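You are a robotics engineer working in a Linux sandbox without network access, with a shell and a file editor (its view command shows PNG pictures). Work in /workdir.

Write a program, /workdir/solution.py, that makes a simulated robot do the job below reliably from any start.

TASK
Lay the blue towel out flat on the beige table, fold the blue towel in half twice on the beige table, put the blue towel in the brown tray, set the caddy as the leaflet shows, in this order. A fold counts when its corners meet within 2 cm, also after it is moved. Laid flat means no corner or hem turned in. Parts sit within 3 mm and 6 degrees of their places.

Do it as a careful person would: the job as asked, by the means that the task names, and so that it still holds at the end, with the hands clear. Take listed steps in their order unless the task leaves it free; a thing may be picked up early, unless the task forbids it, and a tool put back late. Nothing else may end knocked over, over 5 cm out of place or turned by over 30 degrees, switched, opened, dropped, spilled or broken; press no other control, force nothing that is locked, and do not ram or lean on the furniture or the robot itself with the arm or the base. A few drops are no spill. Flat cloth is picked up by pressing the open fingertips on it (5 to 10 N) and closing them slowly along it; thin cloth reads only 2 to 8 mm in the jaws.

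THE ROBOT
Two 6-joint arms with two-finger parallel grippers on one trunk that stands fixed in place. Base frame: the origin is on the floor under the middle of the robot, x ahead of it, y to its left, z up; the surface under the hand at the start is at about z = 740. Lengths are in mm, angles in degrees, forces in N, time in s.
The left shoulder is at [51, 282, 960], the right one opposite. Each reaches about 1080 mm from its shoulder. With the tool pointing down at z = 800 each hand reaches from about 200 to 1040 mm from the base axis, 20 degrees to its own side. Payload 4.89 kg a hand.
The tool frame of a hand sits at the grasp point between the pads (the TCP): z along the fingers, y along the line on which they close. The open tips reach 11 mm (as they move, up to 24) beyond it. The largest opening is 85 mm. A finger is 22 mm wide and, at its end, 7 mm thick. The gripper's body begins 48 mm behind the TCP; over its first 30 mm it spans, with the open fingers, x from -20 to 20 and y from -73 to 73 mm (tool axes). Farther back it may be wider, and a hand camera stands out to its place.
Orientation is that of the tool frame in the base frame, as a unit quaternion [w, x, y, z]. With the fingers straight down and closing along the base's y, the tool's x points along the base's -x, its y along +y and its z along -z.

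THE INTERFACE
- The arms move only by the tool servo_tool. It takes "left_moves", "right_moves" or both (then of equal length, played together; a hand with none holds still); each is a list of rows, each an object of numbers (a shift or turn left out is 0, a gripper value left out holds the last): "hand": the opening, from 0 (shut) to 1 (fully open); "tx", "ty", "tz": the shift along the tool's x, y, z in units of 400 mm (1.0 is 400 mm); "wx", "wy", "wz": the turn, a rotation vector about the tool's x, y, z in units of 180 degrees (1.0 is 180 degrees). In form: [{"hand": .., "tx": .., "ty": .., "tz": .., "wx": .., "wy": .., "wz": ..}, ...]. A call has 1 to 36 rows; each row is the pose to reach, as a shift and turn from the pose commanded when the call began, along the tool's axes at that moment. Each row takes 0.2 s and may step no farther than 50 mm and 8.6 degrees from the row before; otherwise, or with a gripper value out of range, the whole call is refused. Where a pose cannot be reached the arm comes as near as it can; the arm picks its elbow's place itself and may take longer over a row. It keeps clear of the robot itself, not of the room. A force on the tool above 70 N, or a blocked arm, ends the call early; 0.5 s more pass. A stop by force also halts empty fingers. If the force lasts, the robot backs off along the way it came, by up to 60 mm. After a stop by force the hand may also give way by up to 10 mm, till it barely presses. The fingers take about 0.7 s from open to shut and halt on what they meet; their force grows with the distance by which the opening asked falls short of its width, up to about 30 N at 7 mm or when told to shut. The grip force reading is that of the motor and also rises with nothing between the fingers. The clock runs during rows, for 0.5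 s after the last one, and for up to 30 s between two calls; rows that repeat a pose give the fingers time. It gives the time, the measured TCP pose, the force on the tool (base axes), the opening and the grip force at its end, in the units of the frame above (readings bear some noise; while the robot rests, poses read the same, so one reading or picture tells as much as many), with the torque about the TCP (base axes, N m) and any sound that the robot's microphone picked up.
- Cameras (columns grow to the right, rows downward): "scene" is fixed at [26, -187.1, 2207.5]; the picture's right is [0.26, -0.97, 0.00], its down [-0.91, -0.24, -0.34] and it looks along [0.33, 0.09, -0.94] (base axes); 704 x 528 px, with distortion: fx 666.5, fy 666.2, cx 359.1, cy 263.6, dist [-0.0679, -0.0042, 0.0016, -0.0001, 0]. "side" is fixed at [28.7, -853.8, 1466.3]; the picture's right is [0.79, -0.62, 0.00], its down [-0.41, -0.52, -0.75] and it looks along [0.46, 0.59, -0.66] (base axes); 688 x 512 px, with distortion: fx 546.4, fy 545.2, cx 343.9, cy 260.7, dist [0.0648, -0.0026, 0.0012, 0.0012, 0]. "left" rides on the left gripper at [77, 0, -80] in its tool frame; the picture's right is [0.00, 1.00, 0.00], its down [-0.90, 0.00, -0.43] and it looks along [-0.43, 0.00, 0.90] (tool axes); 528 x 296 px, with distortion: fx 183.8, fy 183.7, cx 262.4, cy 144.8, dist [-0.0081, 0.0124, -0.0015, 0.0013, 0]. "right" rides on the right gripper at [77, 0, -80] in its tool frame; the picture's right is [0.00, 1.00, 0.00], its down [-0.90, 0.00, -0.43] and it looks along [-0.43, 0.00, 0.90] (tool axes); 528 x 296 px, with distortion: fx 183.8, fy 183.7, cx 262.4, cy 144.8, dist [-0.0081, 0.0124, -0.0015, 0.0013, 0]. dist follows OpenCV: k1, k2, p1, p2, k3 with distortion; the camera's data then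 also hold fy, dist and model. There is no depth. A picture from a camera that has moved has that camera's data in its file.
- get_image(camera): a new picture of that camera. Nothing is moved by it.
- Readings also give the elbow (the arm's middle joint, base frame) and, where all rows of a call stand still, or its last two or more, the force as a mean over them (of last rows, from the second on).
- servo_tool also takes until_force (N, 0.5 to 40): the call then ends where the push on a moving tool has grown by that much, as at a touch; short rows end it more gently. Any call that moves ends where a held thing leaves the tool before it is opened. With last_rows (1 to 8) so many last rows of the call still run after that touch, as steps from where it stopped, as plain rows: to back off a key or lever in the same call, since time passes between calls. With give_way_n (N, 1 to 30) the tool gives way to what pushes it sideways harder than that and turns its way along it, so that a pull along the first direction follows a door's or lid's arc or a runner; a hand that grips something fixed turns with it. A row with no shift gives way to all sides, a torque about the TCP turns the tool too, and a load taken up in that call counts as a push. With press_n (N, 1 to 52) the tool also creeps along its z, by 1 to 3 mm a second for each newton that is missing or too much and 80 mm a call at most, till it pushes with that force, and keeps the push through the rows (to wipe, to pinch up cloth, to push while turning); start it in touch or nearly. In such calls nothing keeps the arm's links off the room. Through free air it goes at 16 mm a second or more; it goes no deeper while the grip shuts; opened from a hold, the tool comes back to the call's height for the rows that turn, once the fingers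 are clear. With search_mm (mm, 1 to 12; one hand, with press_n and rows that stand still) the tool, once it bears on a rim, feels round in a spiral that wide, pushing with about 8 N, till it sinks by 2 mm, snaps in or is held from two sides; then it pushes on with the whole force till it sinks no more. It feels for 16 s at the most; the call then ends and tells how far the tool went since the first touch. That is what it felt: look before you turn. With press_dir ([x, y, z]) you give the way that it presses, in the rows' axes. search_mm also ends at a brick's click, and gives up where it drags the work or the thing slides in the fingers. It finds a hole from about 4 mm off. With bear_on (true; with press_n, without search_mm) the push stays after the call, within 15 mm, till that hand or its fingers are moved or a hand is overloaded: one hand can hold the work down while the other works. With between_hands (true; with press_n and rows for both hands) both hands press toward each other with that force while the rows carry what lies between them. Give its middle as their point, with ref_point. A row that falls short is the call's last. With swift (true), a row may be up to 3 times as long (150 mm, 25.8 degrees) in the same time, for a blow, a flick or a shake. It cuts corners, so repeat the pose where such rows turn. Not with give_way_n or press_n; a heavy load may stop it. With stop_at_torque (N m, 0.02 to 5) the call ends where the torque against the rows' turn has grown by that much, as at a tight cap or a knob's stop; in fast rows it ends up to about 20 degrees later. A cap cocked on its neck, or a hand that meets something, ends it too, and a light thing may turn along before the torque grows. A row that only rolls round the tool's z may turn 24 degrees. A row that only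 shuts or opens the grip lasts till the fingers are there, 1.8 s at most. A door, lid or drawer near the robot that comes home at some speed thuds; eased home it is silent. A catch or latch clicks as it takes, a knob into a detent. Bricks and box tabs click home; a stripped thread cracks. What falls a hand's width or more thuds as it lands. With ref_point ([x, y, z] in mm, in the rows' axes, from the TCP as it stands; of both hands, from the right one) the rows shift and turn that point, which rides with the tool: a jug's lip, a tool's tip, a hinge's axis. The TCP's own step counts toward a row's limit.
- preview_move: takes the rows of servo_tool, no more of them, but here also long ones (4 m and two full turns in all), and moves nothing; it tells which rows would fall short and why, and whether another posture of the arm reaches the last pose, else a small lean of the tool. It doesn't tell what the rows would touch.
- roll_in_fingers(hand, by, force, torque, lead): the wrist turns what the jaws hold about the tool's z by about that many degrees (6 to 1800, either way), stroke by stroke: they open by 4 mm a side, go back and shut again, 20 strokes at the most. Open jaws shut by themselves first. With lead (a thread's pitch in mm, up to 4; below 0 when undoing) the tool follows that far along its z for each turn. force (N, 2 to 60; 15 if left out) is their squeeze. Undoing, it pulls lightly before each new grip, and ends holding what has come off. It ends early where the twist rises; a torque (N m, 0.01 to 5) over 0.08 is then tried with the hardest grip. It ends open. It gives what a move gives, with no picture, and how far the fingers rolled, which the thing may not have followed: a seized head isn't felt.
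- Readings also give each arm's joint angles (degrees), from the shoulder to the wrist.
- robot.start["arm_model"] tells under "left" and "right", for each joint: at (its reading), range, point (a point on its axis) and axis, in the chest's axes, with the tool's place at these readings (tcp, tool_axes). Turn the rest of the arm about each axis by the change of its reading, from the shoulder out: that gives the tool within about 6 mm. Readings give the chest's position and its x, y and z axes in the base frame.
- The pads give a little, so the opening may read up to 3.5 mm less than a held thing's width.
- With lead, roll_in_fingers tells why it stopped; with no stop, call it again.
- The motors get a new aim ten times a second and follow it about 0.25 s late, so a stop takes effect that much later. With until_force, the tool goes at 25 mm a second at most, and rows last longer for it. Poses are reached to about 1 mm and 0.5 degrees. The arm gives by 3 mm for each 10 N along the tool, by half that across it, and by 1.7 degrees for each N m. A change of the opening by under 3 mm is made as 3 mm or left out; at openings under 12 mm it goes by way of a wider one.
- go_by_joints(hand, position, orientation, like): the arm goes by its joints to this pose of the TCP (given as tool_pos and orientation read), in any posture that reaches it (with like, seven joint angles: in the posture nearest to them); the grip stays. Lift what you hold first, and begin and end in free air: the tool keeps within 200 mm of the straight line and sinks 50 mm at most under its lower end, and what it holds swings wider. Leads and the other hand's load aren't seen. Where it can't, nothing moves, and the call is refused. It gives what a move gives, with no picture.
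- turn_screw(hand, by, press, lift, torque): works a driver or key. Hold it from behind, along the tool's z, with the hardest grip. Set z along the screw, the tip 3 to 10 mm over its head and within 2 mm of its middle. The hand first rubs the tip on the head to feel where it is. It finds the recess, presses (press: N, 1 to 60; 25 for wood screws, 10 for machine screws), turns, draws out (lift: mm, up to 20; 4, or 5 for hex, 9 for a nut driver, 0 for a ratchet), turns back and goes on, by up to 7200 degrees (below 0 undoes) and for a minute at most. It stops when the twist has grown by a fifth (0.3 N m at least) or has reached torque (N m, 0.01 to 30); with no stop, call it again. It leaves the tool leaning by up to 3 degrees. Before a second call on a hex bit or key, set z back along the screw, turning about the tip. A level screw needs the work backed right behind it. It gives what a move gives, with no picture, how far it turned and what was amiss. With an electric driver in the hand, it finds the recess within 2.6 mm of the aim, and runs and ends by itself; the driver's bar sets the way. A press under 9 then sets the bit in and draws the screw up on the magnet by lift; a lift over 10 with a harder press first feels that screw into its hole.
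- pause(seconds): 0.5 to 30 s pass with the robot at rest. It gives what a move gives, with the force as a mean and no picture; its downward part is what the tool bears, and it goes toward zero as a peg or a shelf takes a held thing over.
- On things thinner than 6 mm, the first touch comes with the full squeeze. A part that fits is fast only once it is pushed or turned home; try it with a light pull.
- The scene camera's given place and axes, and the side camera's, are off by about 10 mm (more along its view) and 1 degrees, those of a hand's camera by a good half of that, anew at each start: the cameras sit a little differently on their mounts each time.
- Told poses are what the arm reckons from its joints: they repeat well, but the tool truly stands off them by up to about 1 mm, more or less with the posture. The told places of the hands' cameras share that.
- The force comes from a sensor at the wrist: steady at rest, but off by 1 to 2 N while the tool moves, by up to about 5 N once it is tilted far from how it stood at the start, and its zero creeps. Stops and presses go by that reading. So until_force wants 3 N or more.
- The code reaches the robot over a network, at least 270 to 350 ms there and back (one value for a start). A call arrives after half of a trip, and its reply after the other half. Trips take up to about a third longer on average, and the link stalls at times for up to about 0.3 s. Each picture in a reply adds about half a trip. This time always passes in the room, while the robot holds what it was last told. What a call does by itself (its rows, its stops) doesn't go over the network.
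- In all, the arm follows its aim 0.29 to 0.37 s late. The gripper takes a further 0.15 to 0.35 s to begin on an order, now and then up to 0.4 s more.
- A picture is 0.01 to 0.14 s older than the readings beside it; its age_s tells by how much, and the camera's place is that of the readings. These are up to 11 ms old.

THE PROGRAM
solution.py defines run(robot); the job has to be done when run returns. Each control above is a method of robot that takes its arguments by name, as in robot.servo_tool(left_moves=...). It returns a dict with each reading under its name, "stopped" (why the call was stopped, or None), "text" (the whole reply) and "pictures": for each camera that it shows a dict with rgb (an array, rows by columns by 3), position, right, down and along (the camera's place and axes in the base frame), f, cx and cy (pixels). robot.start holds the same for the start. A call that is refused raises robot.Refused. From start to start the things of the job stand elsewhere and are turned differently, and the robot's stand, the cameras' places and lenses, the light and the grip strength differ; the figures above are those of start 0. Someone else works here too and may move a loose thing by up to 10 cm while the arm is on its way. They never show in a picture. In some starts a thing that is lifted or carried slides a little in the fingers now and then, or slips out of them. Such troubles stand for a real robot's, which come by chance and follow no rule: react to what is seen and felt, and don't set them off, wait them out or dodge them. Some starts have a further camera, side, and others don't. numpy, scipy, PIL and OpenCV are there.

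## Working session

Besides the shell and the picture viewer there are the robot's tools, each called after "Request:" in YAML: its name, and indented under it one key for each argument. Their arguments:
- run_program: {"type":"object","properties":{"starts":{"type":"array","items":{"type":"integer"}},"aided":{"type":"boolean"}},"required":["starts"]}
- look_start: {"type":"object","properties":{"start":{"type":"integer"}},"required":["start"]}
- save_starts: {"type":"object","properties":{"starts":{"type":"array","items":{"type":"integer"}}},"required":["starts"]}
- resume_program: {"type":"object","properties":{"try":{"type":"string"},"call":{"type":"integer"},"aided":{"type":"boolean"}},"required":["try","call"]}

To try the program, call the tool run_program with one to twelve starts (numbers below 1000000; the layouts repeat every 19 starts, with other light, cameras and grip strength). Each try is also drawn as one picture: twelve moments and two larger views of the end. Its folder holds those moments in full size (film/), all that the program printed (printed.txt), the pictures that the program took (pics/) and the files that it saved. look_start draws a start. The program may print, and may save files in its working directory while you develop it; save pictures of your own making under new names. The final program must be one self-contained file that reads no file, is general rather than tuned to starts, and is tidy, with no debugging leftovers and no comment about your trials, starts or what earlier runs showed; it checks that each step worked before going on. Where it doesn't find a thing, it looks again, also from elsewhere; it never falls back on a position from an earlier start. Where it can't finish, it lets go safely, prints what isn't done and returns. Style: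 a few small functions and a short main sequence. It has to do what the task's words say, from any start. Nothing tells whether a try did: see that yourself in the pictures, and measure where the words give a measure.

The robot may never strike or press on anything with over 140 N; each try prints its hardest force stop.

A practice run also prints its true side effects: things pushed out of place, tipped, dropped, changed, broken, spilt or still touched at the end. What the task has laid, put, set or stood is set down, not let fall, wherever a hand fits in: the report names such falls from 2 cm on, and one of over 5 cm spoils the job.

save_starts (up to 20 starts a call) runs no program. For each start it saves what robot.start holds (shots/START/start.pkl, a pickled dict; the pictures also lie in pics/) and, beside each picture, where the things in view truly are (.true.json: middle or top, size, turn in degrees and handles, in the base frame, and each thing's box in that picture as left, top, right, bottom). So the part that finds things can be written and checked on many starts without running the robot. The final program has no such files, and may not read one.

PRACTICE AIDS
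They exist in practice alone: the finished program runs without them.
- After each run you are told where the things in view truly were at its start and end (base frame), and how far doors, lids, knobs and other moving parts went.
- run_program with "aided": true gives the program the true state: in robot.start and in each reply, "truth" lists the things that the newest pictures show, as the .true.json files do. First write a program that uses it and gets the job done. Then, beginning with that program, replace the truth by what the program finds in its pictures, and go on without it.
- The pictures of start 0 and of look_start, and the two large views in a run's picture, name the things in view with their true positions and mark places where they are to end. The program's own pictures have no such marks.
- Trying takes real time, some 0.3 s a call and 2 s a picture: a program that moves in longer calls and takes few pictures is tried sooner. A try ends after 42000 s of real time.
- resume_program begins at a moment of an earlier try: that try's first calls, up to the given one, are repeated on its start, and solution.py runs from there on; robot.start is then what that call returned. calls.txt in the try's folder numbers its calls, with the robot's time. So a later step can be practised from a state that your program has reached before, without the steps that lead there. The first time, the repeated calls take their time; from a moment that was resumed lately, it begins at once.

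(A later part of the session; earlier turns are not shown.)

```bash
cd /workdir; cat src/shapes.py src/room.py
```

```text
# ---------------------------------------------------------------- rigid things

def ring(length, width, radius, z):
    """A rounded rectangle at height z, its length along x."""
    angles = np.radians(np.arange(4)[:, None] * 90 + np.linspace(0, 90, 9))
    corners = np.array([(1, 1), (-1, 1), (-1, -1), (1, -1)])[:, None] * (length / 2 - radius, width / 2 - radius)
    return lifted((corners + radius * np.stack([np.cos(angles), np.sin(angles)], -1)).reshape(-1, 2), z)


class Shape:
    """A thing's colour and its hull, as rings (length, width, corner radius, height) above its foot."""

    def __init__(self, name, colour, *rings):
        self.name, self.colour = name, colour
        self.points = np.concatenate([ring(*r) for r in rings])
        self.length, self.width, _, self.height = np.max(rings, 0)
        self.round = self.length == self.width


MUG = Shape("mug", "white", (54, 54, 27, 2), (56, 56, 28, 20), (56, 56, 28, 88))
JAR = Shape("bud jar", "teal", (45, 45, 22.5, 2), (48, 48, 24, 40), (48, 48, 24, 70))
LID = Shape("jar lid", "brown", (48, 48, 24, 7), (48, 48, 24, 12.5), (15, 15, 7.5, 29))
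DISH = Shape("soap dish", "white", (85, 55, 17, 4), (88, 58, 19, 22))
SOAP = Shape("soap", "pink", (63, 33, 12, 0), (73, 43, 18, 7), (73, 43, 18, 20), (63, 33, 12, 24))
CADDY = Shape("caddy", "brown", (234, 110, 1, 0), (234, 110, 1, 18))
TRAY = Shape("tray", "brown", (310, 220, 10, 5), (310, 220, 10, 35))
MUG_SEAT, JAR_SEAT, DISH_SEAT = 77.5, 0.0, -77.0
RIM = 100


def posed(points, pose, foot):
    cos, sin = along(pose[2])
    return points @ np.array([[cos, sin, 0], [-sin, cos, 0], [0, 0, 1]]) + at(pose, foot)


def silhouette(view, shape, pose, foot):
    """The points of a shape that make its outline in this view, as far as the view is clear."""
    pixels = view.pixels(posed(shape.points, pose, foot))
    hull = cv2.convexHull(pixels.astype(np.float32), returnPoints=False)[:, 0]
    hull = np.r_[hull, hull[0]]
    run = np.r_[0, np.cumsum(np.linalg.norm(np.diff(pixels[hull], axis=0), axis=1))]
    points = np.stack([np.interp(np.linspace(0, run[-1], RIM, endpoint=False), run, c) for c in shape.points[hull].T], -1)
    return points[sample(view.clear, view.pixels(posed(points, pose, foot))) > 0.99]


def misfit(view, shape, points, pose, foot):
    """By how many pixels these outline points miss the edge of the thing's colour; pose[3] allows for blur."""
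    return sample(view.edges(shape.colour), view.pixels(posed(points, pose, foot))) - pose[3]


def best_fit(residuals_for, values):
    """Robust least squares from coarse to fine; the outlines are renewed for each round."""
    for scale in (4.0, 1.5, 0.7):
        values = optimize.least_squares(residuals_for(values), values, loss="cauchy", f_scale=scale, max_nfev=25, xtol=1e-5).x
    return values


def fit(view, shape, guess, foot):
    """The pose (x, y, turn) near the guess that suits the picture best, and the blur that goes with it."""
    def residuals_for(start):
        points = silhouette(view, shape, start, foot)
        return lambda pose: np.r_[(pose - [*start[:3], 0]) * (0.02, 0.02, 0.02, 0.8), misfit(view, shape, points, pose, foot)]
    return best_fit(residuals_for, np.array([*guess[:3], 0.0]))


def agreement(view, shape, pose, foot):
    """The share of the thing's outline that the view bears out."""
    gaps = misfit(view, shape, silhouette(view, shape, pose, foot), pose, foot)
    inside = covered(view, shape, pose, foot) * view.clear > 0
    likely = abs(pose[3]) < 2.5 and np.sum(view.masks[shape.colour] & inside) > 0.25 * inside.sum()
    return np.sum(np.abs(gaps) < 1.2) / RIM * likely


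def covered(view, shape, pose, foot):
    """The pixels that a thing would cover."""
    hull = cv2.convexHull(view.pixels(posed(shape.points, pose, foot)).round().astype(np.int32))
    return cv2.fillConvexPoly(np.zeros(view.clear.shape, np.uint8), hull, 1)


def blobs(view, shape, foot):
    """Rough poses of the patches that have the thing's colour and about its size."""
    labels = ndimage.label(view.edges(shape.colour) < -1)[0]
    for label in np.flatnonzero(np.bincount(labels.ravel())[1:] > 30) + 1:
        pixels = np.argwhere(labels == label)[:, ::-1]
        middle, sides, turn = cv2.minAreaRect(view.on_level(pixels, foot + shape.height / 2).astype(np.float32))
        guess = np.array([*middle, turn + 90 * (sides[0] < sides[1])])
        if 0.4 < len(pixels) / (covered(view, shape, guess, foot).sum() + 1) < 1.6:
            yield guess


def spot(views, shape, near, within, foot=TABLE_Z, least=0.65):
    """Search views for a thing near a pose. Returns its pose, or None."""
    poses = [fit(view, shape, guess, foot) for view in views for guess in [near, *blobs(view, shape, foot)]
             if size(guess[:2] - near[:2]) < within]
    shares = [sorted(agreement(view, shape, pose, foot) for view in views)[-3:] for pose in poses]
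    best = np.argmax(np.sum(shares, 1))
    spot.share = shares[best]
    if max(shares[best]) < least:
        return None
    return at(poses[best], near[2] + wrap(poses[best][2] - near[2], 180))


def is_gone(view, shape, pose, foot):
    """Whether bare table shows where the thing should be."""
    inside = cv2.erode(covered(view, shape, pose, foot), np.ones((5, 5))) * view.clear > 0
    return np.sum(inside & view.masks["beige"]) > 0.2 * inside.sum()


def facing_the_mug(view, caddy):
    """The caddy's pose with its x toward the mug's recess: the rims of the recesses are dark."""
    def rim_light(pose):
        rim = ring(DISH.width, DISH.length, 19, CADDY.height) + (DISH_SEAT, 0, 0)
        light = view.rgb.mean(-1)
        return np.mean(sample(ndimage.grey_opening(-light, 9) + light, view.pixels(posed(rim, pose, TABLE_Z))))
    return min((caddy, caddy + (0, 0, 180)), key=rim_light)


def mount_error(views, shape, guess):
    """How a hand camera truly sits: the shift and turn with which all its views agree on a thing. None if they don't."""
    def residuals_for(start):
        rims = [silhouette(view.mounted(start[:6]), shape, start[6:], TABLE_Z) for view in views]
        return lambda x: np.concatenate([x[:6] / (6, 6, 6, 0.6, 0.6, 0.6), (x - start) * 0.02] + [
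            misfit(view.mounted(x[:6]), shape, rim, x[6:], TABLE_Z) for view, rim in zip(views, rims)])
    values = best_fit(residuals_for, np.r_[np.zeros(6), guess, 0])
    mount_error.info = np.mean(np.abs(residuals_for(values)(values)) < 1), values[9]
    return values[:6] if np.mean(np.abs(residuals_for(values)(values)) < 1) > 0.8 else None


# ---------------------------------------------------------------- the room

TRAVEL_Z = 900.0
TOWEL_WIDTH, TOWEL_LENGTH = 270.0, 455.0
PARTS = (MUG, JAR, LID, DISH, SOAP)


def in_reach(hand, place, least=360, most=780):
    return ARM_BASE[hand] + along(bearing(hand, place)) * np.clip(distance(hand, place), least, most)


def table_corners(view):
    """The least and the greatest x and y of the table top in a view."""
    chart = Chart((700, 0), 1100, 5.0)
    top = ndimage.binary_opening(view.plan(view.masks["beige"], chart, TABLE_Z) > 0.5, iterations=4)
    labels = ndimage.label(ndimage.binary_dilation(top, iterations=10))[0]
    if top.sum() < 4000:
        raise Trouble("the table is not in view")
    return np.percentile(chart.grid[top & (labels == np.bincount(labels[top]).argmax())], [0.3, 99.7], axis=0)


class Room:
    """The robot and what it has found out about the table."""

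    def __init__(self, robot):
        self.rig = Rig(robot)
        self.mounts = {hand: np.zeros(6) for hand in HANDS}
        self.poses, self.feet = {}, dict.fromkeys((CADDY, TRAY, *PARTS), TABLE_Z)
        self.table = self.zone = self.open_corner = None
        self.beige, self.shunned = {}, []

    def look(self, hand):
        view = View(self.rig.picture(hand), self.beige.get(hand), self.rig.width(hand))
        self.beige[hand] = view.beige
        return view.mounted(self.mounts[hand])

    def travel(self, hand, place, z, yaw=None, width=None):
        """Take an empty hand over the things on the table to a new place."""
        here = self.rig.aim[hand].pos
        path = [Pose(at(here, TRAVEL_Z))] * int(here[2] < TRAVEL_Z - 10)
        path += [upright(place, max(z, TRAVEL_Z), yaw, width)] + [upright(place, z)] * int(z < TRAVEL_Z)
        self.rig.reach({hand: path}, hold=1)

    def look_from(self, hand, place, z, yaw=0.0):
        self.travel(hand, place, z, yaw, OPEN)
        return self.look(hand)

    def nearer_hand(self, *places):
        return min(HANDS, key=lambda hand: max(distance(hand, place) for place in places))

    def post(self, hand):
        """Where a hand overlooks its own side of the table."""
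        return in_reach(hand, (self.table[0, 0] + 170, self.table[:, 1].mean() + SIDE[hand] * 380))

    def stand_by(self, hand):
        """Take a hand out of the other one's way."""
        place = in_reach(hand, (430, self.table[:, 1].mean() + SIDE[hand] * 530), 330)
        if size(self.rig.aim[hand].pos - at(place, 1050)) > 20:
            self.travel(hand, place, 1050, 0.0)

    def overviews(self, hand):
        """Views of this hand's side of the table, from one place after another."""
        for shift, yaw in (((0, 0), 0), ((60, 210), 0), ((-40, -150), -30), ((100, -260), 0), ((40, 60), 30)):
            yield self.look_from(hand, in_reach(hand, self.post(hand) + np.multiply(shift, (1, SIDE[hand]))), 1100, yaw * SIDE[hand])

    def search(self, hand, shape):
        """Look for a thing all over the table."""
        views = []
        for view in self.overviews(hand):
            views.append(view)
            least = 0.85 if shape in PARTS and len(views) < 4 else 0.55
            pose = spot(views, shape, self.poses.get(shape, at(self.post(hand), 0)), 700, self.feet[shape], least)
            if pose is not None:
                return pose
        raise Trouble(f"the {shape.name} is not to be found")

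    def locate(self, hand, shape, yaw, z=TRAVEL_Z):
        """Find a thing's exact pose from above it, and search for it if it is no longer there."""
        for _ in range(4):
            old = self.poses[shape]
            pose = spot([self.look_from(hand, old, z, yaw)], shape, old, 160, self.feet[shape])
            self.poses[shape] = self.search(hand, shape) if pose is None else pose
            if pose is not None and size(pose[:2] - old[:2]) < 25:
                return pose
        raise Trouble(f"the {shape.name} is not clearly seen")

    def calibrate(self, hand, shape, z):
        """Find a thing and, by looking at it from all round, how the hand's camera sits."""
        for _ in range(3):
            pose = self.poses[shape] = self.search(hand, shape)
            views = [self.look(hand)]
            for yaw, rise, lean in ((-70, 0, 0), (-25, 110, 18), (20, 0, 0), (75, 50, 0)):
                place = pose[:2] + along(yaw) * (20 - 5 * lean)
                self.rig.move({hand: [Pose(at(place, z + rise), yaw, along(yaw) * lean)]}, hold=1)
                views.append(self.look(hand))
            error = mount_error(views, shape, pose)
            if error is not None:
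                self.mounts[hand] = error
                return [view.mounted(error) for view in views]
        raise Trouble(f"the {hand} camera's views of the {shape.name} disagree")


def footprint(room, shape):
    return posed(shape.points, room.poses[shape], 0)[:, :2]


def gap_to(room, shape, place):
    """How far a place is from a thing; below 0 within it."""
    return -cv2.pointPolygonTest(cv2.convexHull(footprint(room, shape).astype(np.float32)), tuple(map(float, place)), True)


def survey(room):
    """Find the table and everything on it, and choose where the towel is to lie."""
    room.table = table_corners(View(room.rig.picture("scene")))
    room.rig.move({hand: [Pose(at(room.rig.aim[hand].pos, 1100)), upright(room.post(hand), 1100)] for hand in HANDS})
    views = room.calibrate("right", TRAY, 990)
    room.poses[TRAY] = spot(views, TRAY, room.poses[TRAY], 50, least=0)
    room.stand_by("right")
    views = room.calibrate("left", CADDY, 910)
    room.poses[CADDY] = facing_the_mug(views[3], spot(views, CADDY, room.poses[CADDY], 50, least=0))
    views += itertools.islice(room.overviews("left"), 3)
    for shape in PARTS:
        pose = spot(views, shape, at(room.post("left"), 0), 600)
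        room.poses[shape] = room.search("left", shape) if pose is None else pose
    edge = table_corners(room.look_from("left", in_reach("left", room.post("left") - (110, 60)), 1100))
    room.table[0, 0], room.table[1, 1] = edge[0, 0], edge[1, 1]
    room.zone = towel_zone(room)


def nearest_x(y, half):
    """How near to the robot both hands get, fingers down, this far to either side of y."""
    return max(ARM_BASE[h][0] + math.sqrt(max(NEAREST ** 2 - (y + SIDE[h] * half - ARM_BASE[h][1]) ** 2, 0)) for h in HANDS)


def towel_zone(room):
    """The middle of the flat towel: between tray and caddy, and as near the robot as the arms can work."""
    y = (footprint(room, TRAY)[:, 1].max() + footprint(room, CADDY)[:, 1].min()) / 2 + 8
    return np.array([max(room.table[0, 0] + 45, nearest_x(y, 200) - 30) + TOWEL_WIDTH / 2, y])
```

```bash
cd /workdir; cat src/parts.py src/cloth.py
```

```text
# ---------------------------------------------------------------- the caddy's parts

# span: what the jaws close on; tips: the fingertips' height above the foot; turn: the hand's yaw from the part's
# length; side: how far to the hand's left the part's middle lies; play: how much wider the jaws open.
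Grip = namedtuple("Grip", "span tips turn side play")
GRIPS = {MUG: Grip(56, 48, 0, 0, 20), JAR: Grip(48, 34, 0, 0, 20), LID: Grip(15, 15, 0, 0, 20),
         DISH: Grip(4, 13, 0, 27, 20), SOAP: Grip(73, 13, 90, 0, 12)}
ANY_YAW = np.arange(-90, 91, 15)
SEAT_DEPTH = 10.0


def hand_place(shape, pose, yaw):
    return pose[:2] - across(along(yaw)) * GRIPS[shape].side


def hand_height(shape, foot):
    return foot + GRIPS[shape].tips + tip_reach(GRIPS[shape].span)


def relief(room, without):
    """A chart of the table's left side, and how high things stand at and close around its places."""
    chart = Chart(room.post("left"), 600, 3.0)
    heights = np.full(chart.grid.shape[:2], TABLE_Z)
    for shape in {CADDY, *PARTS} - {without}:
        outline = cv2.convexHull(chart.cell(footprint(room, shape))[:, ::-1].round().astype(np.int32))
        heights = np.maximum(heights, cv2.fillConvexPoly(np.zeros_like(heights), outline, room.feet[shape] + shape.height))
    return chart, ndimage.grey_dilation(heights, 5)


def hand_points(shape, play):
    """The underside of fingers and knuckles, from the foot of the part between them."""
    grip = GRIPS[shape]
    jaw = (grip.span + play) / 2
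    return np.concatenate([lifted(np.mgrid[-x:x:5j, -y:y:15j].reshape(2, -1).T - (0, grip.side), z)
                           for x, y, z in ((11, jaw + 8, grip.tips), (20, jaw + 33, grip.tips + 25))])


def roomy_yaw(room, shape, place, yaws, wish):
    """Of these yaws, one that leaves the fingers room round a part at this place, and is near the wished one."""
    chart, heights = relief(room, shape)

    def cost(yaw):
        points = posed(hand_points(shape, GRIPS[shape].play), at(place, yaw), room.feet[shape])
        return np.sum(chart.read(heights, points) > points[:, 2]) + abs(yaw - wish) / 100
    return min((yaw for yaw in yaws if abs(yaw) <= 120), key=cost)


def best_yaw(room, shape, wish):
    """The yaw with which to take a part."""
    pose = room.poses[shape]
    return roomy_yaw(room, shape, pose, ANY_YAW if shape.round else wrap(pose[2] + GRIPS[shape].turn + np.array([0, 180])), wish)


def pick(room, shape, wish):
    """Take a part with the left hand."""
    rig, grip = room.rig, GRIPS[shape]
    for _ in range(5):
        yaw = best_yaw(room, shape, wish)
        pose, foot = room.locate("left", shape, yaw, room.feet[shape] + shape.height + 80), room.feet[shape]
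        yaw = best_yaw(room, shape, yaw)
        place = hand_place(shape, pose, yaw)
        rig.go("left", at(place, foot + shape.height + 32), yaw, np.zeros(2), grip.span + grip.play, hold=1)
        if is_gone(room.look("left"), shape, pose, foot):
            continue
        if not rig.go("left", at(place, hand_height(shape, foot)), until_force=6):
            rig.go("left", width=grip.span + 4, jaw_speed=50)
            rig.go("left", width=max(grip.span - 12, 0))
            say(rig, "grip " + shape.name, ["left"])
            if holds(rig, shape):
                return
            rig.go("left", width=grip.span + grip.play)
        say(rig, "nogrip %.1f" % hand_height(shape, foot), ["left"])
        rig.go("left", at(place, foot + shape.height + 80))
    raise Trouble(f"the {shape.name} could not be gripped")


def holds(rig, shape):
    return max(GRIPS[shape].span - 6, 1.5) < rig.width("left") < GRIPS[shape].span + 4


def low_way(room, shape, start, end):
    """The way between two poses (x, y, yaw) that keeps a part lowest, as poses and heights of its foot."""
    chart, heights = relief(room, shape)
    body = lifted(posed(shape.points, (0, 0, GRIPS[shape].turn), 0)[:, :2], 0)
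    bulk, ways = np.r_[body, body / 2, hand_points(shape, 0)], []
    for shift in itertools.product(range(-120, 121, 30), repeat=2):
        via = (start + end) / 2 + at(shift, 0)
        over_table = np.all(via[:2] > room.table[0] + 50) and np.all(via[:2] < (room.poses[CADDY][0] + 30, room.table[1, 1] - 50))
        if not any(shift) or over_table and via[1] > min(start[1], end[1]) and 330 < distance("left", via) < 880:
            poses = np.r_[np.linspace(start, via, 12, endpoint=False), np.linspace(via, end, 13)]
            points = np.array([posed(bulk, pose, 0) for pose in poses])
            feet = ndimage.maximum_filter1d((chart.read(heights, points) - points[..., 2]).max(1), 3) + 10
            ways.append((np.sum((feet - TABLE_Z) ** 2) * (size((via - start)[:2]) + size((end - via)[:2])), poses, feet))
    return min(ways, key=lambda way: way[0])[1:]


def carry(room, shape, target, yaw):
    """Bring the held part over its target. Returns whether it arrived there in the hand."""
    rig = room.rig
    poses, feet = low_way(room, shape, held_pose(rig, shape), at(target, yaw))
    path = [Pose(at(hand_place(shape, pose, pose[2]), hand_height(shape, foot)), pose[2]) for pose, foot in zip(poses, feet)]
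    print("CARRY", shape.name, poses[12], (feet - TABLE_Z).round())
    return not rig.move({"left": path}, speed=120, hold=1) and holds(rig, shape)


def held_pose(rig, shape):
    """Where the part in the left hand is, and the hand's yaw."""
    aim = rig.aim["left"]
    return at(aim.pos[:2] + across(along(aim.yaw)) * GRIPS[shape].side, aim.yaw)


def lower(room, shape, foot):
    """Lower the held part till it touches. Returns by how much its foot then stands above this height."""
    rig = room.rig
    rest = at(rig.aim["left"].pos, hand_height(shape, foot))
    rig.go("left", at(rest, min(rest[2] + 24, rig.aim["left"].pos[2])), speed=120)
    rig.go("left", rest - UP * 6, speed=20, until_force=4)
    say(rig, "down %.1f" % (rig.position("left")[2] - rest[2]), ["left"])
    return rig.position("left")[2] - rest[2]


def insert(room, shape, foot):
    """Lower the held part into its seat, and feel for that if it stops on the rim. Returns whether it is in."""
    rig, gap = room.rig, lower(room, shape, foot)
    if 3.5 < gap < SEAT_DEPTH + 4 and shape is not SOAP:
        rig.go("left", hold=2, press_n=8, search_mm=5)
        gap = rig.position("left")[2] - hand_height(shape, foot)
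        say(rig, "sought %.1f" % gap, ["left"])
        print(rig.state["text"].split("\n")[0][:300])
    return abs(gap) < 3.5


def release(room, shape, pose, foot):
    rig = room.rig
    rig.go("left", width=min(GRIPS[shape].span + 12, OPEN), jaw_speed=60, hold=1)
    rig.go("left", at(rig.aim["left"].pos, max(foot + shape.height + 80, rig.aim["left"].pos[2])), speed=150)
    room.poses[shape], room.feet[shape] = pose, foot


def set_down(room, shape, pose, yaw):
    """Stand the held part on the table; if it has left the hand, note where that was."""
    if holds(room.rig, shape) and carry(room, shape, pose, yaw):
        lower(room, shape, TABLE_Z)
    release(room, shape, at(held_pose(room.rig, shape), pose[2]), TABLE_Z)


def zone_border(room, shape):
    """The least y at which a part is out of the way of the towel and of the hands that work on it."""
    return room.zone[1] + (355 if shape.height > 40 else 325)


def parking_place(room, shape):
    """The roomiest spot of bare table beyond the towel's zone that the left arm reaches well."""
    view = next(room.overviews("left"))
    chart = Chart(room.post("left"), 400, 5.0)
    bare = view.plan(view.masks["beige"], chart, TABLE_Z) > 0.5
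    x, y = np.moveaxis(chart.grid, -1, 0)
    gaps = ndimage.distance_transform_edt(bare | (y < zone_border(room, shape) - 20)) * chart.step
    reach = np.linalg.norm(chart.grid - ARM_BASE["left"], axis=-1)
    fits = (y > zone_border(room, shape) + 10 + shape.length / 2) & (x < footprint(room, CADDY)[:, 0].max()) & (reach > 310) & (reach < 850)
    merit = np.where(fits, np.minimum(gaps, 75) - np.linalg.norm(chart.grid - room.poses[shape][:2], axis=-1) / 100, 0)
    if merit.max() < shape.length / 2:
        raise Trouble(f"there is no room to put the {shape.name} aside")
    return chart.place(np.unravel_index(merit.argmax(), merit.shape))


def clear_the_zone(room):
    """Put the parts that stand in the towel's way aside."""
    for shape in PARTS * 3:
        if footprint(room, shape)[:, 1].min() < zone_border(room, shape):
            place = parking_place(room, shape)
            pick(room, shape, 0)
            yaw = roomy_yaw(room, shape, place, ANY_YAW, room.rig.aim["left"].yaw)
            set_down(room, shape, at(place, yaw - GRIPS[shape].turn), yaw)


def seat(room, shape):
    """Where the leaflet puts a part: its pose, the height of its foot, and the yaw of the hand that sets it."""
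    caddy, floor = room.poses[CADDY], TABLE_Z + CADDY.height - SEAT_DEPTH
    yaw = wrap(caddy[2])
    offset = {MUG: MUG_SEAT, JAR: JAR_SEAT, LID: JAR_SEAT, DISH: DISH_SEAT, SOAP: DISH_SEAT}[shape]
    foot = floor + {LID: JAR.height - 7, SOAP: 12}.get(shape, 0)
    return at(caddy[:2] + along(yaw) * offset, yaw - 90), foot, yaw - 90 * (shape is DISH)


def caddy_stands(room):
    """Whether the caddy's long sides are still where they were last seen."""
    view, old = room.look("left"), room.poses[CADDY]
    new = fit(view, CADDY, old, TABLE_Z)
    print("HOVER", new[:3] - old, agreement(view, CADDY, new, TABLE_Z))
    return agreement(view, CADDY, new, TABLE_Z) > 0.2 and abs((new[:2] - old[:2]) @ across(along(old[2]))) < 3 and abs(new[2] - old[2]) < 2


def is_seated(room, shape):
    """Look at the caddy, and tell whether the part sits in its place."""
    room.locate("left", CADDY, 0, 940)
    target, foot, _ = seat(room, shape)
    view = room.look_from("left", target, 940, 0)
    if shape is LID:
        print("SET lid", np.mean(view.masks["brown"][covered(view, LID, target, foot) > 0]))
        return np.mean(view.masks["brown"][covered(view, LID, target, foot) > 0]) > 0.8
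    pose = spot([view], shape, target, 20, foot)
    print("SET", shape.name, "off", pose is not None and (pose - target).round(1), spot.share, "target", target.round(1), truth(room.rig, TRUE[shape.name]), truth(room.rig, TRUE["caddy"]))
    return pose is not None and size((pose - target)[:2]) < 3 and (shape.round or abs(pose[2] - target[2]) < 5)


def set_part(room, shape):
    """Put a part in its place in the caddy; if it doesn't go in, stand it back and take it anew."""
    for _ in range(6):
        target, foot, yaw = seat(room, shape)
        pick(room, shape, yaw)
        origin, origin_yaw = room.poses[shape], room.rig.aim["left"].yaw
        if carry(room, shape, target, yaw) and caddy_stands(room) and insert(room, shape, foot):
            release(room, shape, target, foot)
        else:
            set_down(room, shape, origin, origin_yaw)
        if is_seated(room, shape):
            room.poses[shape], room.feet[shape], _ = seat(room, shape)
            return
    raise Trouble(f"the {shape.name} could not be set in its place")


def set_caddy(room):
    """Set the parts in the leaflet's order, and see that the topmost ones have stayed in their places."""
    room.stand_by("right")
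    room.locate("left", CADDY, 0, 940)
    for shape in PARTS:
        set_part(room, shape)
    for shape in (MUG, LID, SOAP):
        if not is_seated(room, shape):
            set_part(room, shape)


# ---------------------------------------------------------------- seeing the towel

# A pointed place of the towel's outline: where it is, which way the cloth lies, and the share of cloth around it.
Tip = namedtuple("Tip", "place inward share")


class Cloth:
    """The towel on the table, as one view shows it."""

    def __init__(self, room, view, z=TABLE_Z + 4):
        self.view, self.z, self.chart = view, z, Chart(room.zone, 620, 2.0)
        on_table = np.all((self.chart.grid > room.table[0] - 60) & (self.chart.grid < room.table[1] - 10), -1)
        labels = ndimage.label((view.plan(view.masks["blue"], self.chart, z) > 0.5) & on_table)[0]
        if np.count_nonzero(labels) < 300:
            raise Trouble("the towel is not in view")
        self.mask = ndimage.binary_fill_holes(labels == np.bincount(labels[labels > 0]).argmax())
        self.points, self.outline = self.chart.grid[self.mask], self.chart.outline(self.mask)
        self.margin = ndimage.distance_transform_edt(view.plan(view.clear, self.chart, z) > 0.99) * self.chart.step
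        self.whole = self.margin[self.mask].min() > 22
        self.middle = (self.points.min(0) + self.points.max(0)) / 2
        self.spread = len(self.points) * self.chart.step ** 2 / (TOWEL_WIDTH * TOWEL_LENGTH)

    def tips(self, bluntest=0.38):
        disc = cv2.getStructuringElement(cv2.MORPH_ELLIPSE, (27, 27))
        shares = self.chart.read(cv2.filter2D(self.mask.astype(float), -1, disc / disc.sum()), self.outline)
        shares += np.arange(len(shares)) * 1e-9
        pointed = (shares == ndimage.minimum_filter1d(shares, 41, mode="wrap")) & (shares < bluntest)
        pointed &= self.chart.read(self.margin, self.outline) > 20
        return [Tip(place, unit(self.points[np.linalg.norm(self.points - place, axis=1) < 50].mean(0) - place), share)
                for place, share in zip(self.outline[pointed], shares[pointed])]

    def tip_near(self, place):
        """The tip nearest to a place, or else the nearest place of the outline."""
        for places in ([tip.place for tip in self.tips(0.41)], self.outline):
            nearest = min(places, key=lambda other: size(other - place), default=place + 99)
            if size(nearest - place) < 35:
                return nearest
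        raise Trouble("the towel is no longer where it was")

    def box(self):
        """The corners of the least rectangle round the towel (near and far, each right and left) and its sides."""
        box = cv2.minAreaRect(self.outline.astype(np.float32))
        corners = cv2.boxPoints(box)
        right, left = (pair[pair[:, 0].argsort()] for pair in corners[corners[:, 1].argsort()].reshape(2, 2, 2))
        return np.stack([right, left], 1), np.sort(box[1]) + self.chart.step

    def fill(self):
        """The share of its box that the towel covers."""
        return self.spread * TOWEL_WIDTH * TOWEL_LENGTH / self.box()[1].prod()

    def corner(self, place, inwards):
        """The square corner that just holds the layers near a place; inwards are the two ways along its sides."""
        rim = self.outline[np.linalg.norm(self.outline - place, axis=1) < 45]
        if len(rim) < 15:
            raise Trouble("the towel shows no corner where one should be")
        return np.linalg.solve(inwards, np.percentile(rim @ np.transpose(inwards), 4, axis=0))

    def corners(self):
        """The towel's own corners, in the order of its box's."""
        box = self.box()[0]
        return np.array([[self.corner(box[i, k], sides_from(box, i, k)) for k in (0, 1)] for i in (0, 1)])

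    def edge_share(self, a, b):
        """How much of the way between two places shows a hem, as outline or as a dark line."""
        light = np.log(cv2.GaussianBlur(self.view.rgb[..., 2].astype(np.float32), (0, 0), 0.7) + 2)
        dark = self.view.plan(ndimage.grey_closing(light, 7) - light, self.chart, self.z)
        rim = ndimage.binary_dilation(self.mask, iterations=2) & ~ndimage.binary_erosion(self.mask, iterations=2)
        line = np.maximum(ndimage.maximum_filter(np.clip(dark / 0.15, 0, 1), 3) * self.mask, rim)
        s, offsets = np.linspace(0.05, 0.95, 60)[:, None, None], np.arange(-40, 41, 2.0)[:, None]
        total = np.zeros(len(offsets))
        for row in self.chart.read(line, a + (b - a) * s + across(unit(b - a)) * offsets):
            total = ndimage.maximum_filter1d(total, 3) + row
        return total.max() / len(s)


def sides_from(corners, i, k):
    """The ways from one corner along the towel's length and along its width."""
    return np.array([unit(corners[i, 1 - k] - corners[i, k]), unit(corners[1 - i, k] - corners[i, k])])


def lookout(hand, place, z):
    """A place for the hand to look straight down from: as near this one as it reaches, else toward its own side."""
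    places = np.linspace(place, (place[0] - 160, ARM_BASE[hand][1]), 13)
    return next((other for other in places if reaches(hand, at(other, z), np.zeros(2))), place)


def see_towel(room, place, z, thickness=4):
    """Look at the whole towel from above, with the other hand out of the way."""
    hand, cloth = room.nearer_hand(place), None
    room.stand_by(OTHER[hand])
    for height in (z, z + 80, 1200, 1260):
        with contextlib.suppress(Trouble):
            cloth = Cloth(room, room.look_from(hand, lookout(hand, place, height), height), TABLE_Z + thickness)
            if cloth.whole:
                break
            place = cloth.middle
    if cloth is None:
        raise Trouble("the towel is not to be found")
    return cloth


def lies_flat(cloth):
    """Whether the towel shows its full size, with all four corners and no hem turned in."""
    box, sides = cloth.box()
    gaps = [min((size(tip.place - corner) for tip in cloth.tips(0.40)), default=np.inf) for corner in box.reshape(4, 2)]
    print("FLAT?", sides, "%.3f" % cloth.spread, np.round(gaps), [round(t.share, 2) for t in cloth.tips(0.42)])
    return cloth.spread > 0.985 and max(gaps) < 22
```

```bash
cd /workdir; cat src/towel.py
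```

```text
# ---------------------------------------------------------------- handling the towel

# How far inside the cloth's edge the inner finger stands for lifting, and the outer one outside it.
LIFT_DEPTH, OVERREACH = 42.0, 13.0
LAY_Z = TABLE_Z + 34
LAYER, MAX_TILT = 3.3, 24.0


def has_cloth(rig, hand):
    return rig.aim[hand].width < 1 and rig.width(hand) > 1.5


def haul(rig, paths, speed=150, **options):
    """Move hands that hold the towel through their lists of poses."""
    why = rig.move(paths, speed=speed, **options)
    if not all(has_cloth(rig, hand) for hand in paths):
        raise Trouble("the towel slipped out of the fingers")
    if why and "until_force" not in options:
        raise Trouble(why)


def clearance(room, place):
    """How far a place is from the tray's wall, from the other things and from the table's front edge."""
    return min(abs(gap_to(room, TRAY, place) + 4) - 4, place[0] - room.table[0, 0] + 10,
               *(gap_to(room, shape, place) for shape in (CADDY, *PARTS)))


def has_room(room, place, inward):
    """Whether the fingers get down on both sides of this place of the towel's edge."""
    return min(clearance(room, place + inward * depth) for depth in np.linspace(-OVERREACH - 4, LIFT_DEPTH + 4, 4)) > 13


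def can_pinch(room, hand, tip):
    """Whether a tip lies free, is reached with the fingers about upright, and hasn't been tried in vain."""
    swerve = lean_to_reach(hand, at(tip.place + tip.inward * 20, TABLE_Z + 20), tip.inward * 3) - tip.inward * 3
    tried = any(size(tip.place - place) < 25 for place in room.shunned)
    return has_room(room, tip.place, tip.inward) and abs(swerve @ tip.inward) < 5 and size(swerve) < 15 and not tried


def pinch_yaw(inward, turn=0.0):
    """The yaw with which the jaws close along a direction, and which allows a later turn."""
    return min(wrap(heading(inward) + np.array([90, -90])), key=lambda yaw: max(abs(yaw), abs(yaw + turn)))


def fingertip_at(hand, point, side, width, lean):
    """The pose that has the tip of the finger on this side at a point, with the fingers leaning so if they can."""
    def tcp(lean):
        return point - rotation([lean[1], -lean[0], 0]) @ at(side * width / 2, -tip_reach(width))
    lean = lean_to_reach(hand, tcp(lean), lean)
    return Pose(tcp(lean), None, lean, width)


def astride(hand, place, inward, width, thickness):
    """The pose with the inner fingertip on a place of the cloth, and the outer one on the table beside it."""
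    tilt = inward * min(math.degrees(thickness / (width + 7)), MAX_TILT)
    return fingertip_at(hand, at(place, TABLE_Z + thickness), inward, width, tilt)


def gather(rig, hand, first, *rest):
    """Press the open fingertips on the cloth at the first pose, and close them through the others."""
    rig.reach({hand: [first._replace(pos=at(first.pos, 850)), Pose(first.pos + UP * 32)]})
    rig.go(hand, first.pos - UP * 12, speed=50, until_force=4)
    say(rig, "touch %.1f" % (rig.position(hand)[2] - first.pos[2]), [hand])
    rest = [pose._replace(pos=pose.pos + rig.aim[hand].pos - first.pos) for pose in rest]
    rig.move({hand: [*rest, Pose(width=0)]}, speed=22, press_n=7)
    rig.go(hand, rig.position(hand) + UP * 12, speed=60)
    say(rig, "shut", [hand])
    if has_cloth(rig, hand) and rig.state[hand + "_grasp_force"] < 12:
        rig.move({hand: [Pose(width=3.3), Pose(width=0)]})
        say(rig, "again", [hand])
    peek(rig, "shut", hand)
    return has_cloth(rig, hand)


def grasp_cloth(rig, hand, edge, inward, depth, layers=1):
    """Stand the fingertips astride the cloth's edge, and draw the outer one up to the inner one."""
    widths = np.linspace(depth + OVERREACH, 6 + 6 * layers, 4)
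    return gather(rig, hand, *(astride(hand, edge + inward * depth, inward, width, layers * LAYER) for width in widths))


def pinch(room, hand, place, inward, yaw=None, depth=LIFT_DEPTH, layers=1, find=None):
    """Look closely at the towel's edge, and pinch it at the tip there, or at the place that find picks."""
    if not has_room(room, place, inward):
        raise Trouble("there is no room for the fingers at the towel's edge")
    for _ in range(3):
        cloth = Cloth(room, room.look_from(hand, place, TRAVEL_Z, pinch_yaw(inward) if yaw is None else yaw), TABLE_Z + layers * LAYER)
        place = find(cloth) if find else cloth.tip_near(place)
        if grasp_cloth(room.rig, hand, place, inward, depth, layers):
            return place
        let_go(room.rig, {hand: -inward / 2})
        layers += layers < 1
    room.shunned.append(place)
    raise Trouble("the fingers catch no cloth")


def let_go(rig, strokes):
    """Open the hands and stroke what they held outward, so that it falls flat."""
    rig.move({hand: [Pose(width=max(30, rig.width(hand) + 22))] for hand in strokes}, hold=1)
    rig.move({hand: [upright(rig.aim[hand].pos[:2] + way * 40, rig.aim[hand].pos[2] + rise) for rise in (12, 90)]
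              for hand, way in strokes.items()}, speed=120)


def draw(room, hand, way):
    """Hoist the towel in one hand, and draw it along the table toward that hand's side through a list of (y, z)."""
    here = room.rig.aim[hand].pos
    lane = [upright(in_reach(hand, room.zone + (-45, SIDE[hand] * y), 300, 960), z, 0) for y, z in way]
    haul(room.rig, {hand: [upright(here, max(here[2], 900)), *lane]}, speed=180)


def lay_down(room, hand):
    """Lay the towel that hangs from one hand lengthwise on the table."""
    room.stand_by(OTHER[hand])
    draw(room, hand, ((-100, 1200), (-230, 1280), (-215, 1170), (0, 1075), (140, 950), (205, LAY_Z + 35)))
    let_go(room.rig, {hand: np.zeros(2)})


def put_down(room):
    """After a mishap: bring what the hands still hold back to the table, and take them away."""
    rig = room.rig
    for hand in sorted(HANDS, key=lambda hand: rig.aim[hand].pos[2]):
        if has_cloth(rig, hand) and rig.aim[hand].pos[2] > 850 and not has_cloth(rig, OTHER[hand]):
            with contextlib.suppress(Trouble):
                lay_down(room, hand)
        rig.go(hand, width=max(50, rig.width(hand)), hold=2)
    for hand in HANDS:
        with contextlib.suppress(Trouble):
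            room.stand_by(hand)


def abreast(middle, span, way, yaws):
    """Paths for both hands, a span apart to either side of a middle, through a list of (x shift, z)."""
    return {hand: [upright(middle + (x, SIDE[hand] * span / 2), z, yaws[hand]) for x, z in way] for hand in HANDS}


def stretch(room, yaws):
    """Raise the towel between both hands and draw it taut. Returns the hands' span."""
    rig = room.rig
    haul(rig, {hand: [upright(rig.aim[hand].pos, max(rig.aim[hand].pos[2], 850))] for hand in HANDS})
    haul(rig, abreast(room.zone, 350, [(0, 1060)], yaws))
    haul(rig, abreast(room.zone, 560, [(0, 1060)], yaws), until_force=3)
    say(rig, "taut %.0f" % size(rig.position("left") - rig.position("right")))
    peek(rig, "taut")
    return size(rig.position("left") - rig.position("right"))


def lay_out(room, yaws, way=1):
    """Lay the towel down from both hands: flat if they hold a long hem, else doubled, with its corners showing."""
    span = stretch(room, yaws)
    room.shunned.clear()
    if -115 < span - TOWEL_LENGTH < -15:
        path = [(min(way * x, 175), z) for x, z in ((-205, 1022), (-105, 972), (75, 800), (110, LAY_Z))]
        haul(room.rig, abreast(room.zone, span - 14, path, yaws))
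        let_go(room.rig, {hand: unit((way, SIDE[hand] * 0.8)) for hand in HANDS})
    else:
        middle, span = room.zone + (0, 32), min(span - 40, 415)
        near = max(-110, nearest_x(middle[1], span / 2) + 25 - middle[0])
        haul(room.rig, abreast(middle, span, [(130, 1040), (100, 950), (near + 25, 810), (near, LAY_Z + 5)], yaws))
        let_go(room.rig, {hand: along(SIDE[hand] * 90) for hand in HANDS})


def take_any_tip(room, hand, cloth, open_corner):
    """Pinch the towel at the top layers' corner if it is folded, else at a sharp tip, else where it is broadest."""
    tips = [tip for tip in cloth.tips() if can_pinch(room, hand, tip)]
    peeled = [tip for tip in tips if open_corner is not None and size(tip.place - open_corner) < 60]
    if tips:
        tip = min(peeled or tips, key=lambda tip: tip.share + SIDE[hand] * tip.place[1] / 2000)
        print("TIP", "peel" * bool(peeled), tip, len(tips))
        pinch(room, hand, tip.place, tip.inward, layers=-(cloth.spread < 0.4) if peeled else 1)
        return
    depth = ndimage.distance_transform_edt(cloth.mask)[cloth.mask] * cloth.chart.step
    _, place = max(zip(depth[::20], cloth.points[::20]), key=lambda pair: min(pair[0], clearance(room, pair[1]) - 30))
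    room.travel(hand, place, TRAVEL_Z, 0)
    if not grasp_cloth(room.rig, hand, place - (0, 14), along(90), LIFT_DEPTH):
        raise Trouble("the fingers catch no cloth")


def lay_from_tip(room, cloth, open_corner):
    """Trail the towel from one hand and take its hindmost corner with the other. Returns whether both laid it down."""
    holder = room.nearer_hand(room.zone)
    taker, side = OTHER[holder], SIDE[holder]
    take_any_tip(room, holder, cloth, open_corner)
    room.shunned.clear()
    draw(room, holder, ((-190, 1150), (-230, 1310), (-215, 1275), (255, 1085)))
    peek(room.rig, "trailed")
    trailed = Cloth(room, room.look_from(taker, room.zone + (-45, -side * 100), 950))
    tip = min(trailed.tips(), key=lambda tip: side * tip.place[1], default=None)
    print("TRAILING", tip, tip and size(tip.place - room.rig.position(holder)[:2]))
    if tip is None or size(tip.place - room.rig.position(holder)[:2]) < 210:
        lay_down(room, holder)
        return False
    pinch(room, taker, tip.place, tip.inward)
    lay_out(room, dict.fromkeys(HANDS, 0))
    return True


def long_hem(room, cloth, doubled, open_corner):
    """The two corners, right and left, of a long hem that lies on top; None if there is none to take."""
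    hems = []
    for right, left in itertools.combinations(sorted(cloth.tips(0.41), key=lambda tip: tip.place[1]), 2):
        hem = left.place - right.place
        slant = abs(heading(hem) - 90)
        opens = open_corner is not None and min(size(tip.place - open_corner) for tip in (right, left)) < 60
        if -65 < size(hem) - TOWEL_LENGTH < 25 and slant < 60 and (cloth.spread > 0.75 or doubled and slant > 19 or opens):
            shown = cloth.edge_share(right.place, left.place)
            print("HEM", right, left, round(size(hem)), round(slant), round(shown, 2), can_pinch(room, "right", right), can_pinch(room, "left", left))
            if shown > 0.5 and can_pinch(room, "right", right) and can_pinch(room, "left", left):
                merit = shown - abs(size(hem) - TOWEL_LENGTH) / 300 - right.share - left.share
                hems.append((merit, {"right": right, "left": left}))
    return max(hems, key=lambda hem: hem[0], default=(0, None))[1]


def lay_from_hem(room, cloth, hem, layers):
    """Lift the towel by the corners of a long hem, and draw it out flat behind them."""
    edge = hem["left"].place - hem["right"].place
    turn = 90 - heading(edge)
    for hand in HANDS:
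        pinch(room, hand, hem[hand].place, hem[hand].inward, pinch_yaw(hem[hand].inward, turn), layers=layers)
    way = np.sign((cloth.points.mean(0) - hem["left"].place) @ across(edge))
    lay_out(room, {hand: room.rig.aim[hand].yaw + turn for hand in HANDS}, way)


def lay_flat(room):
    """Spread the towel till it is seen to lie flat and free. Returns its corners."""
    doubled = False
    for _ in range(25):
        open_corner, room.open_corner = room.open_corner, None
        try:
            cloth = see_towel(room, room.zone, 1120)
            if lies_flat(cloth) and min(clearance(room, corner) for corner in cloth.corners().reshape(4, 2)) > 3:
                return cloth.corners()
            hem, doubled = long_hem(room, cloth, doubled, open_corner), False
            if hem:
                lay_from_hem(room, cloth, hem, int(open_corner is None))
            else:
                doubled = lay_from_tip(room, cloth, open_corner)
        except Trouble:
            put_down(room)
    raise Trouble("the towel could not be laid flat")
```

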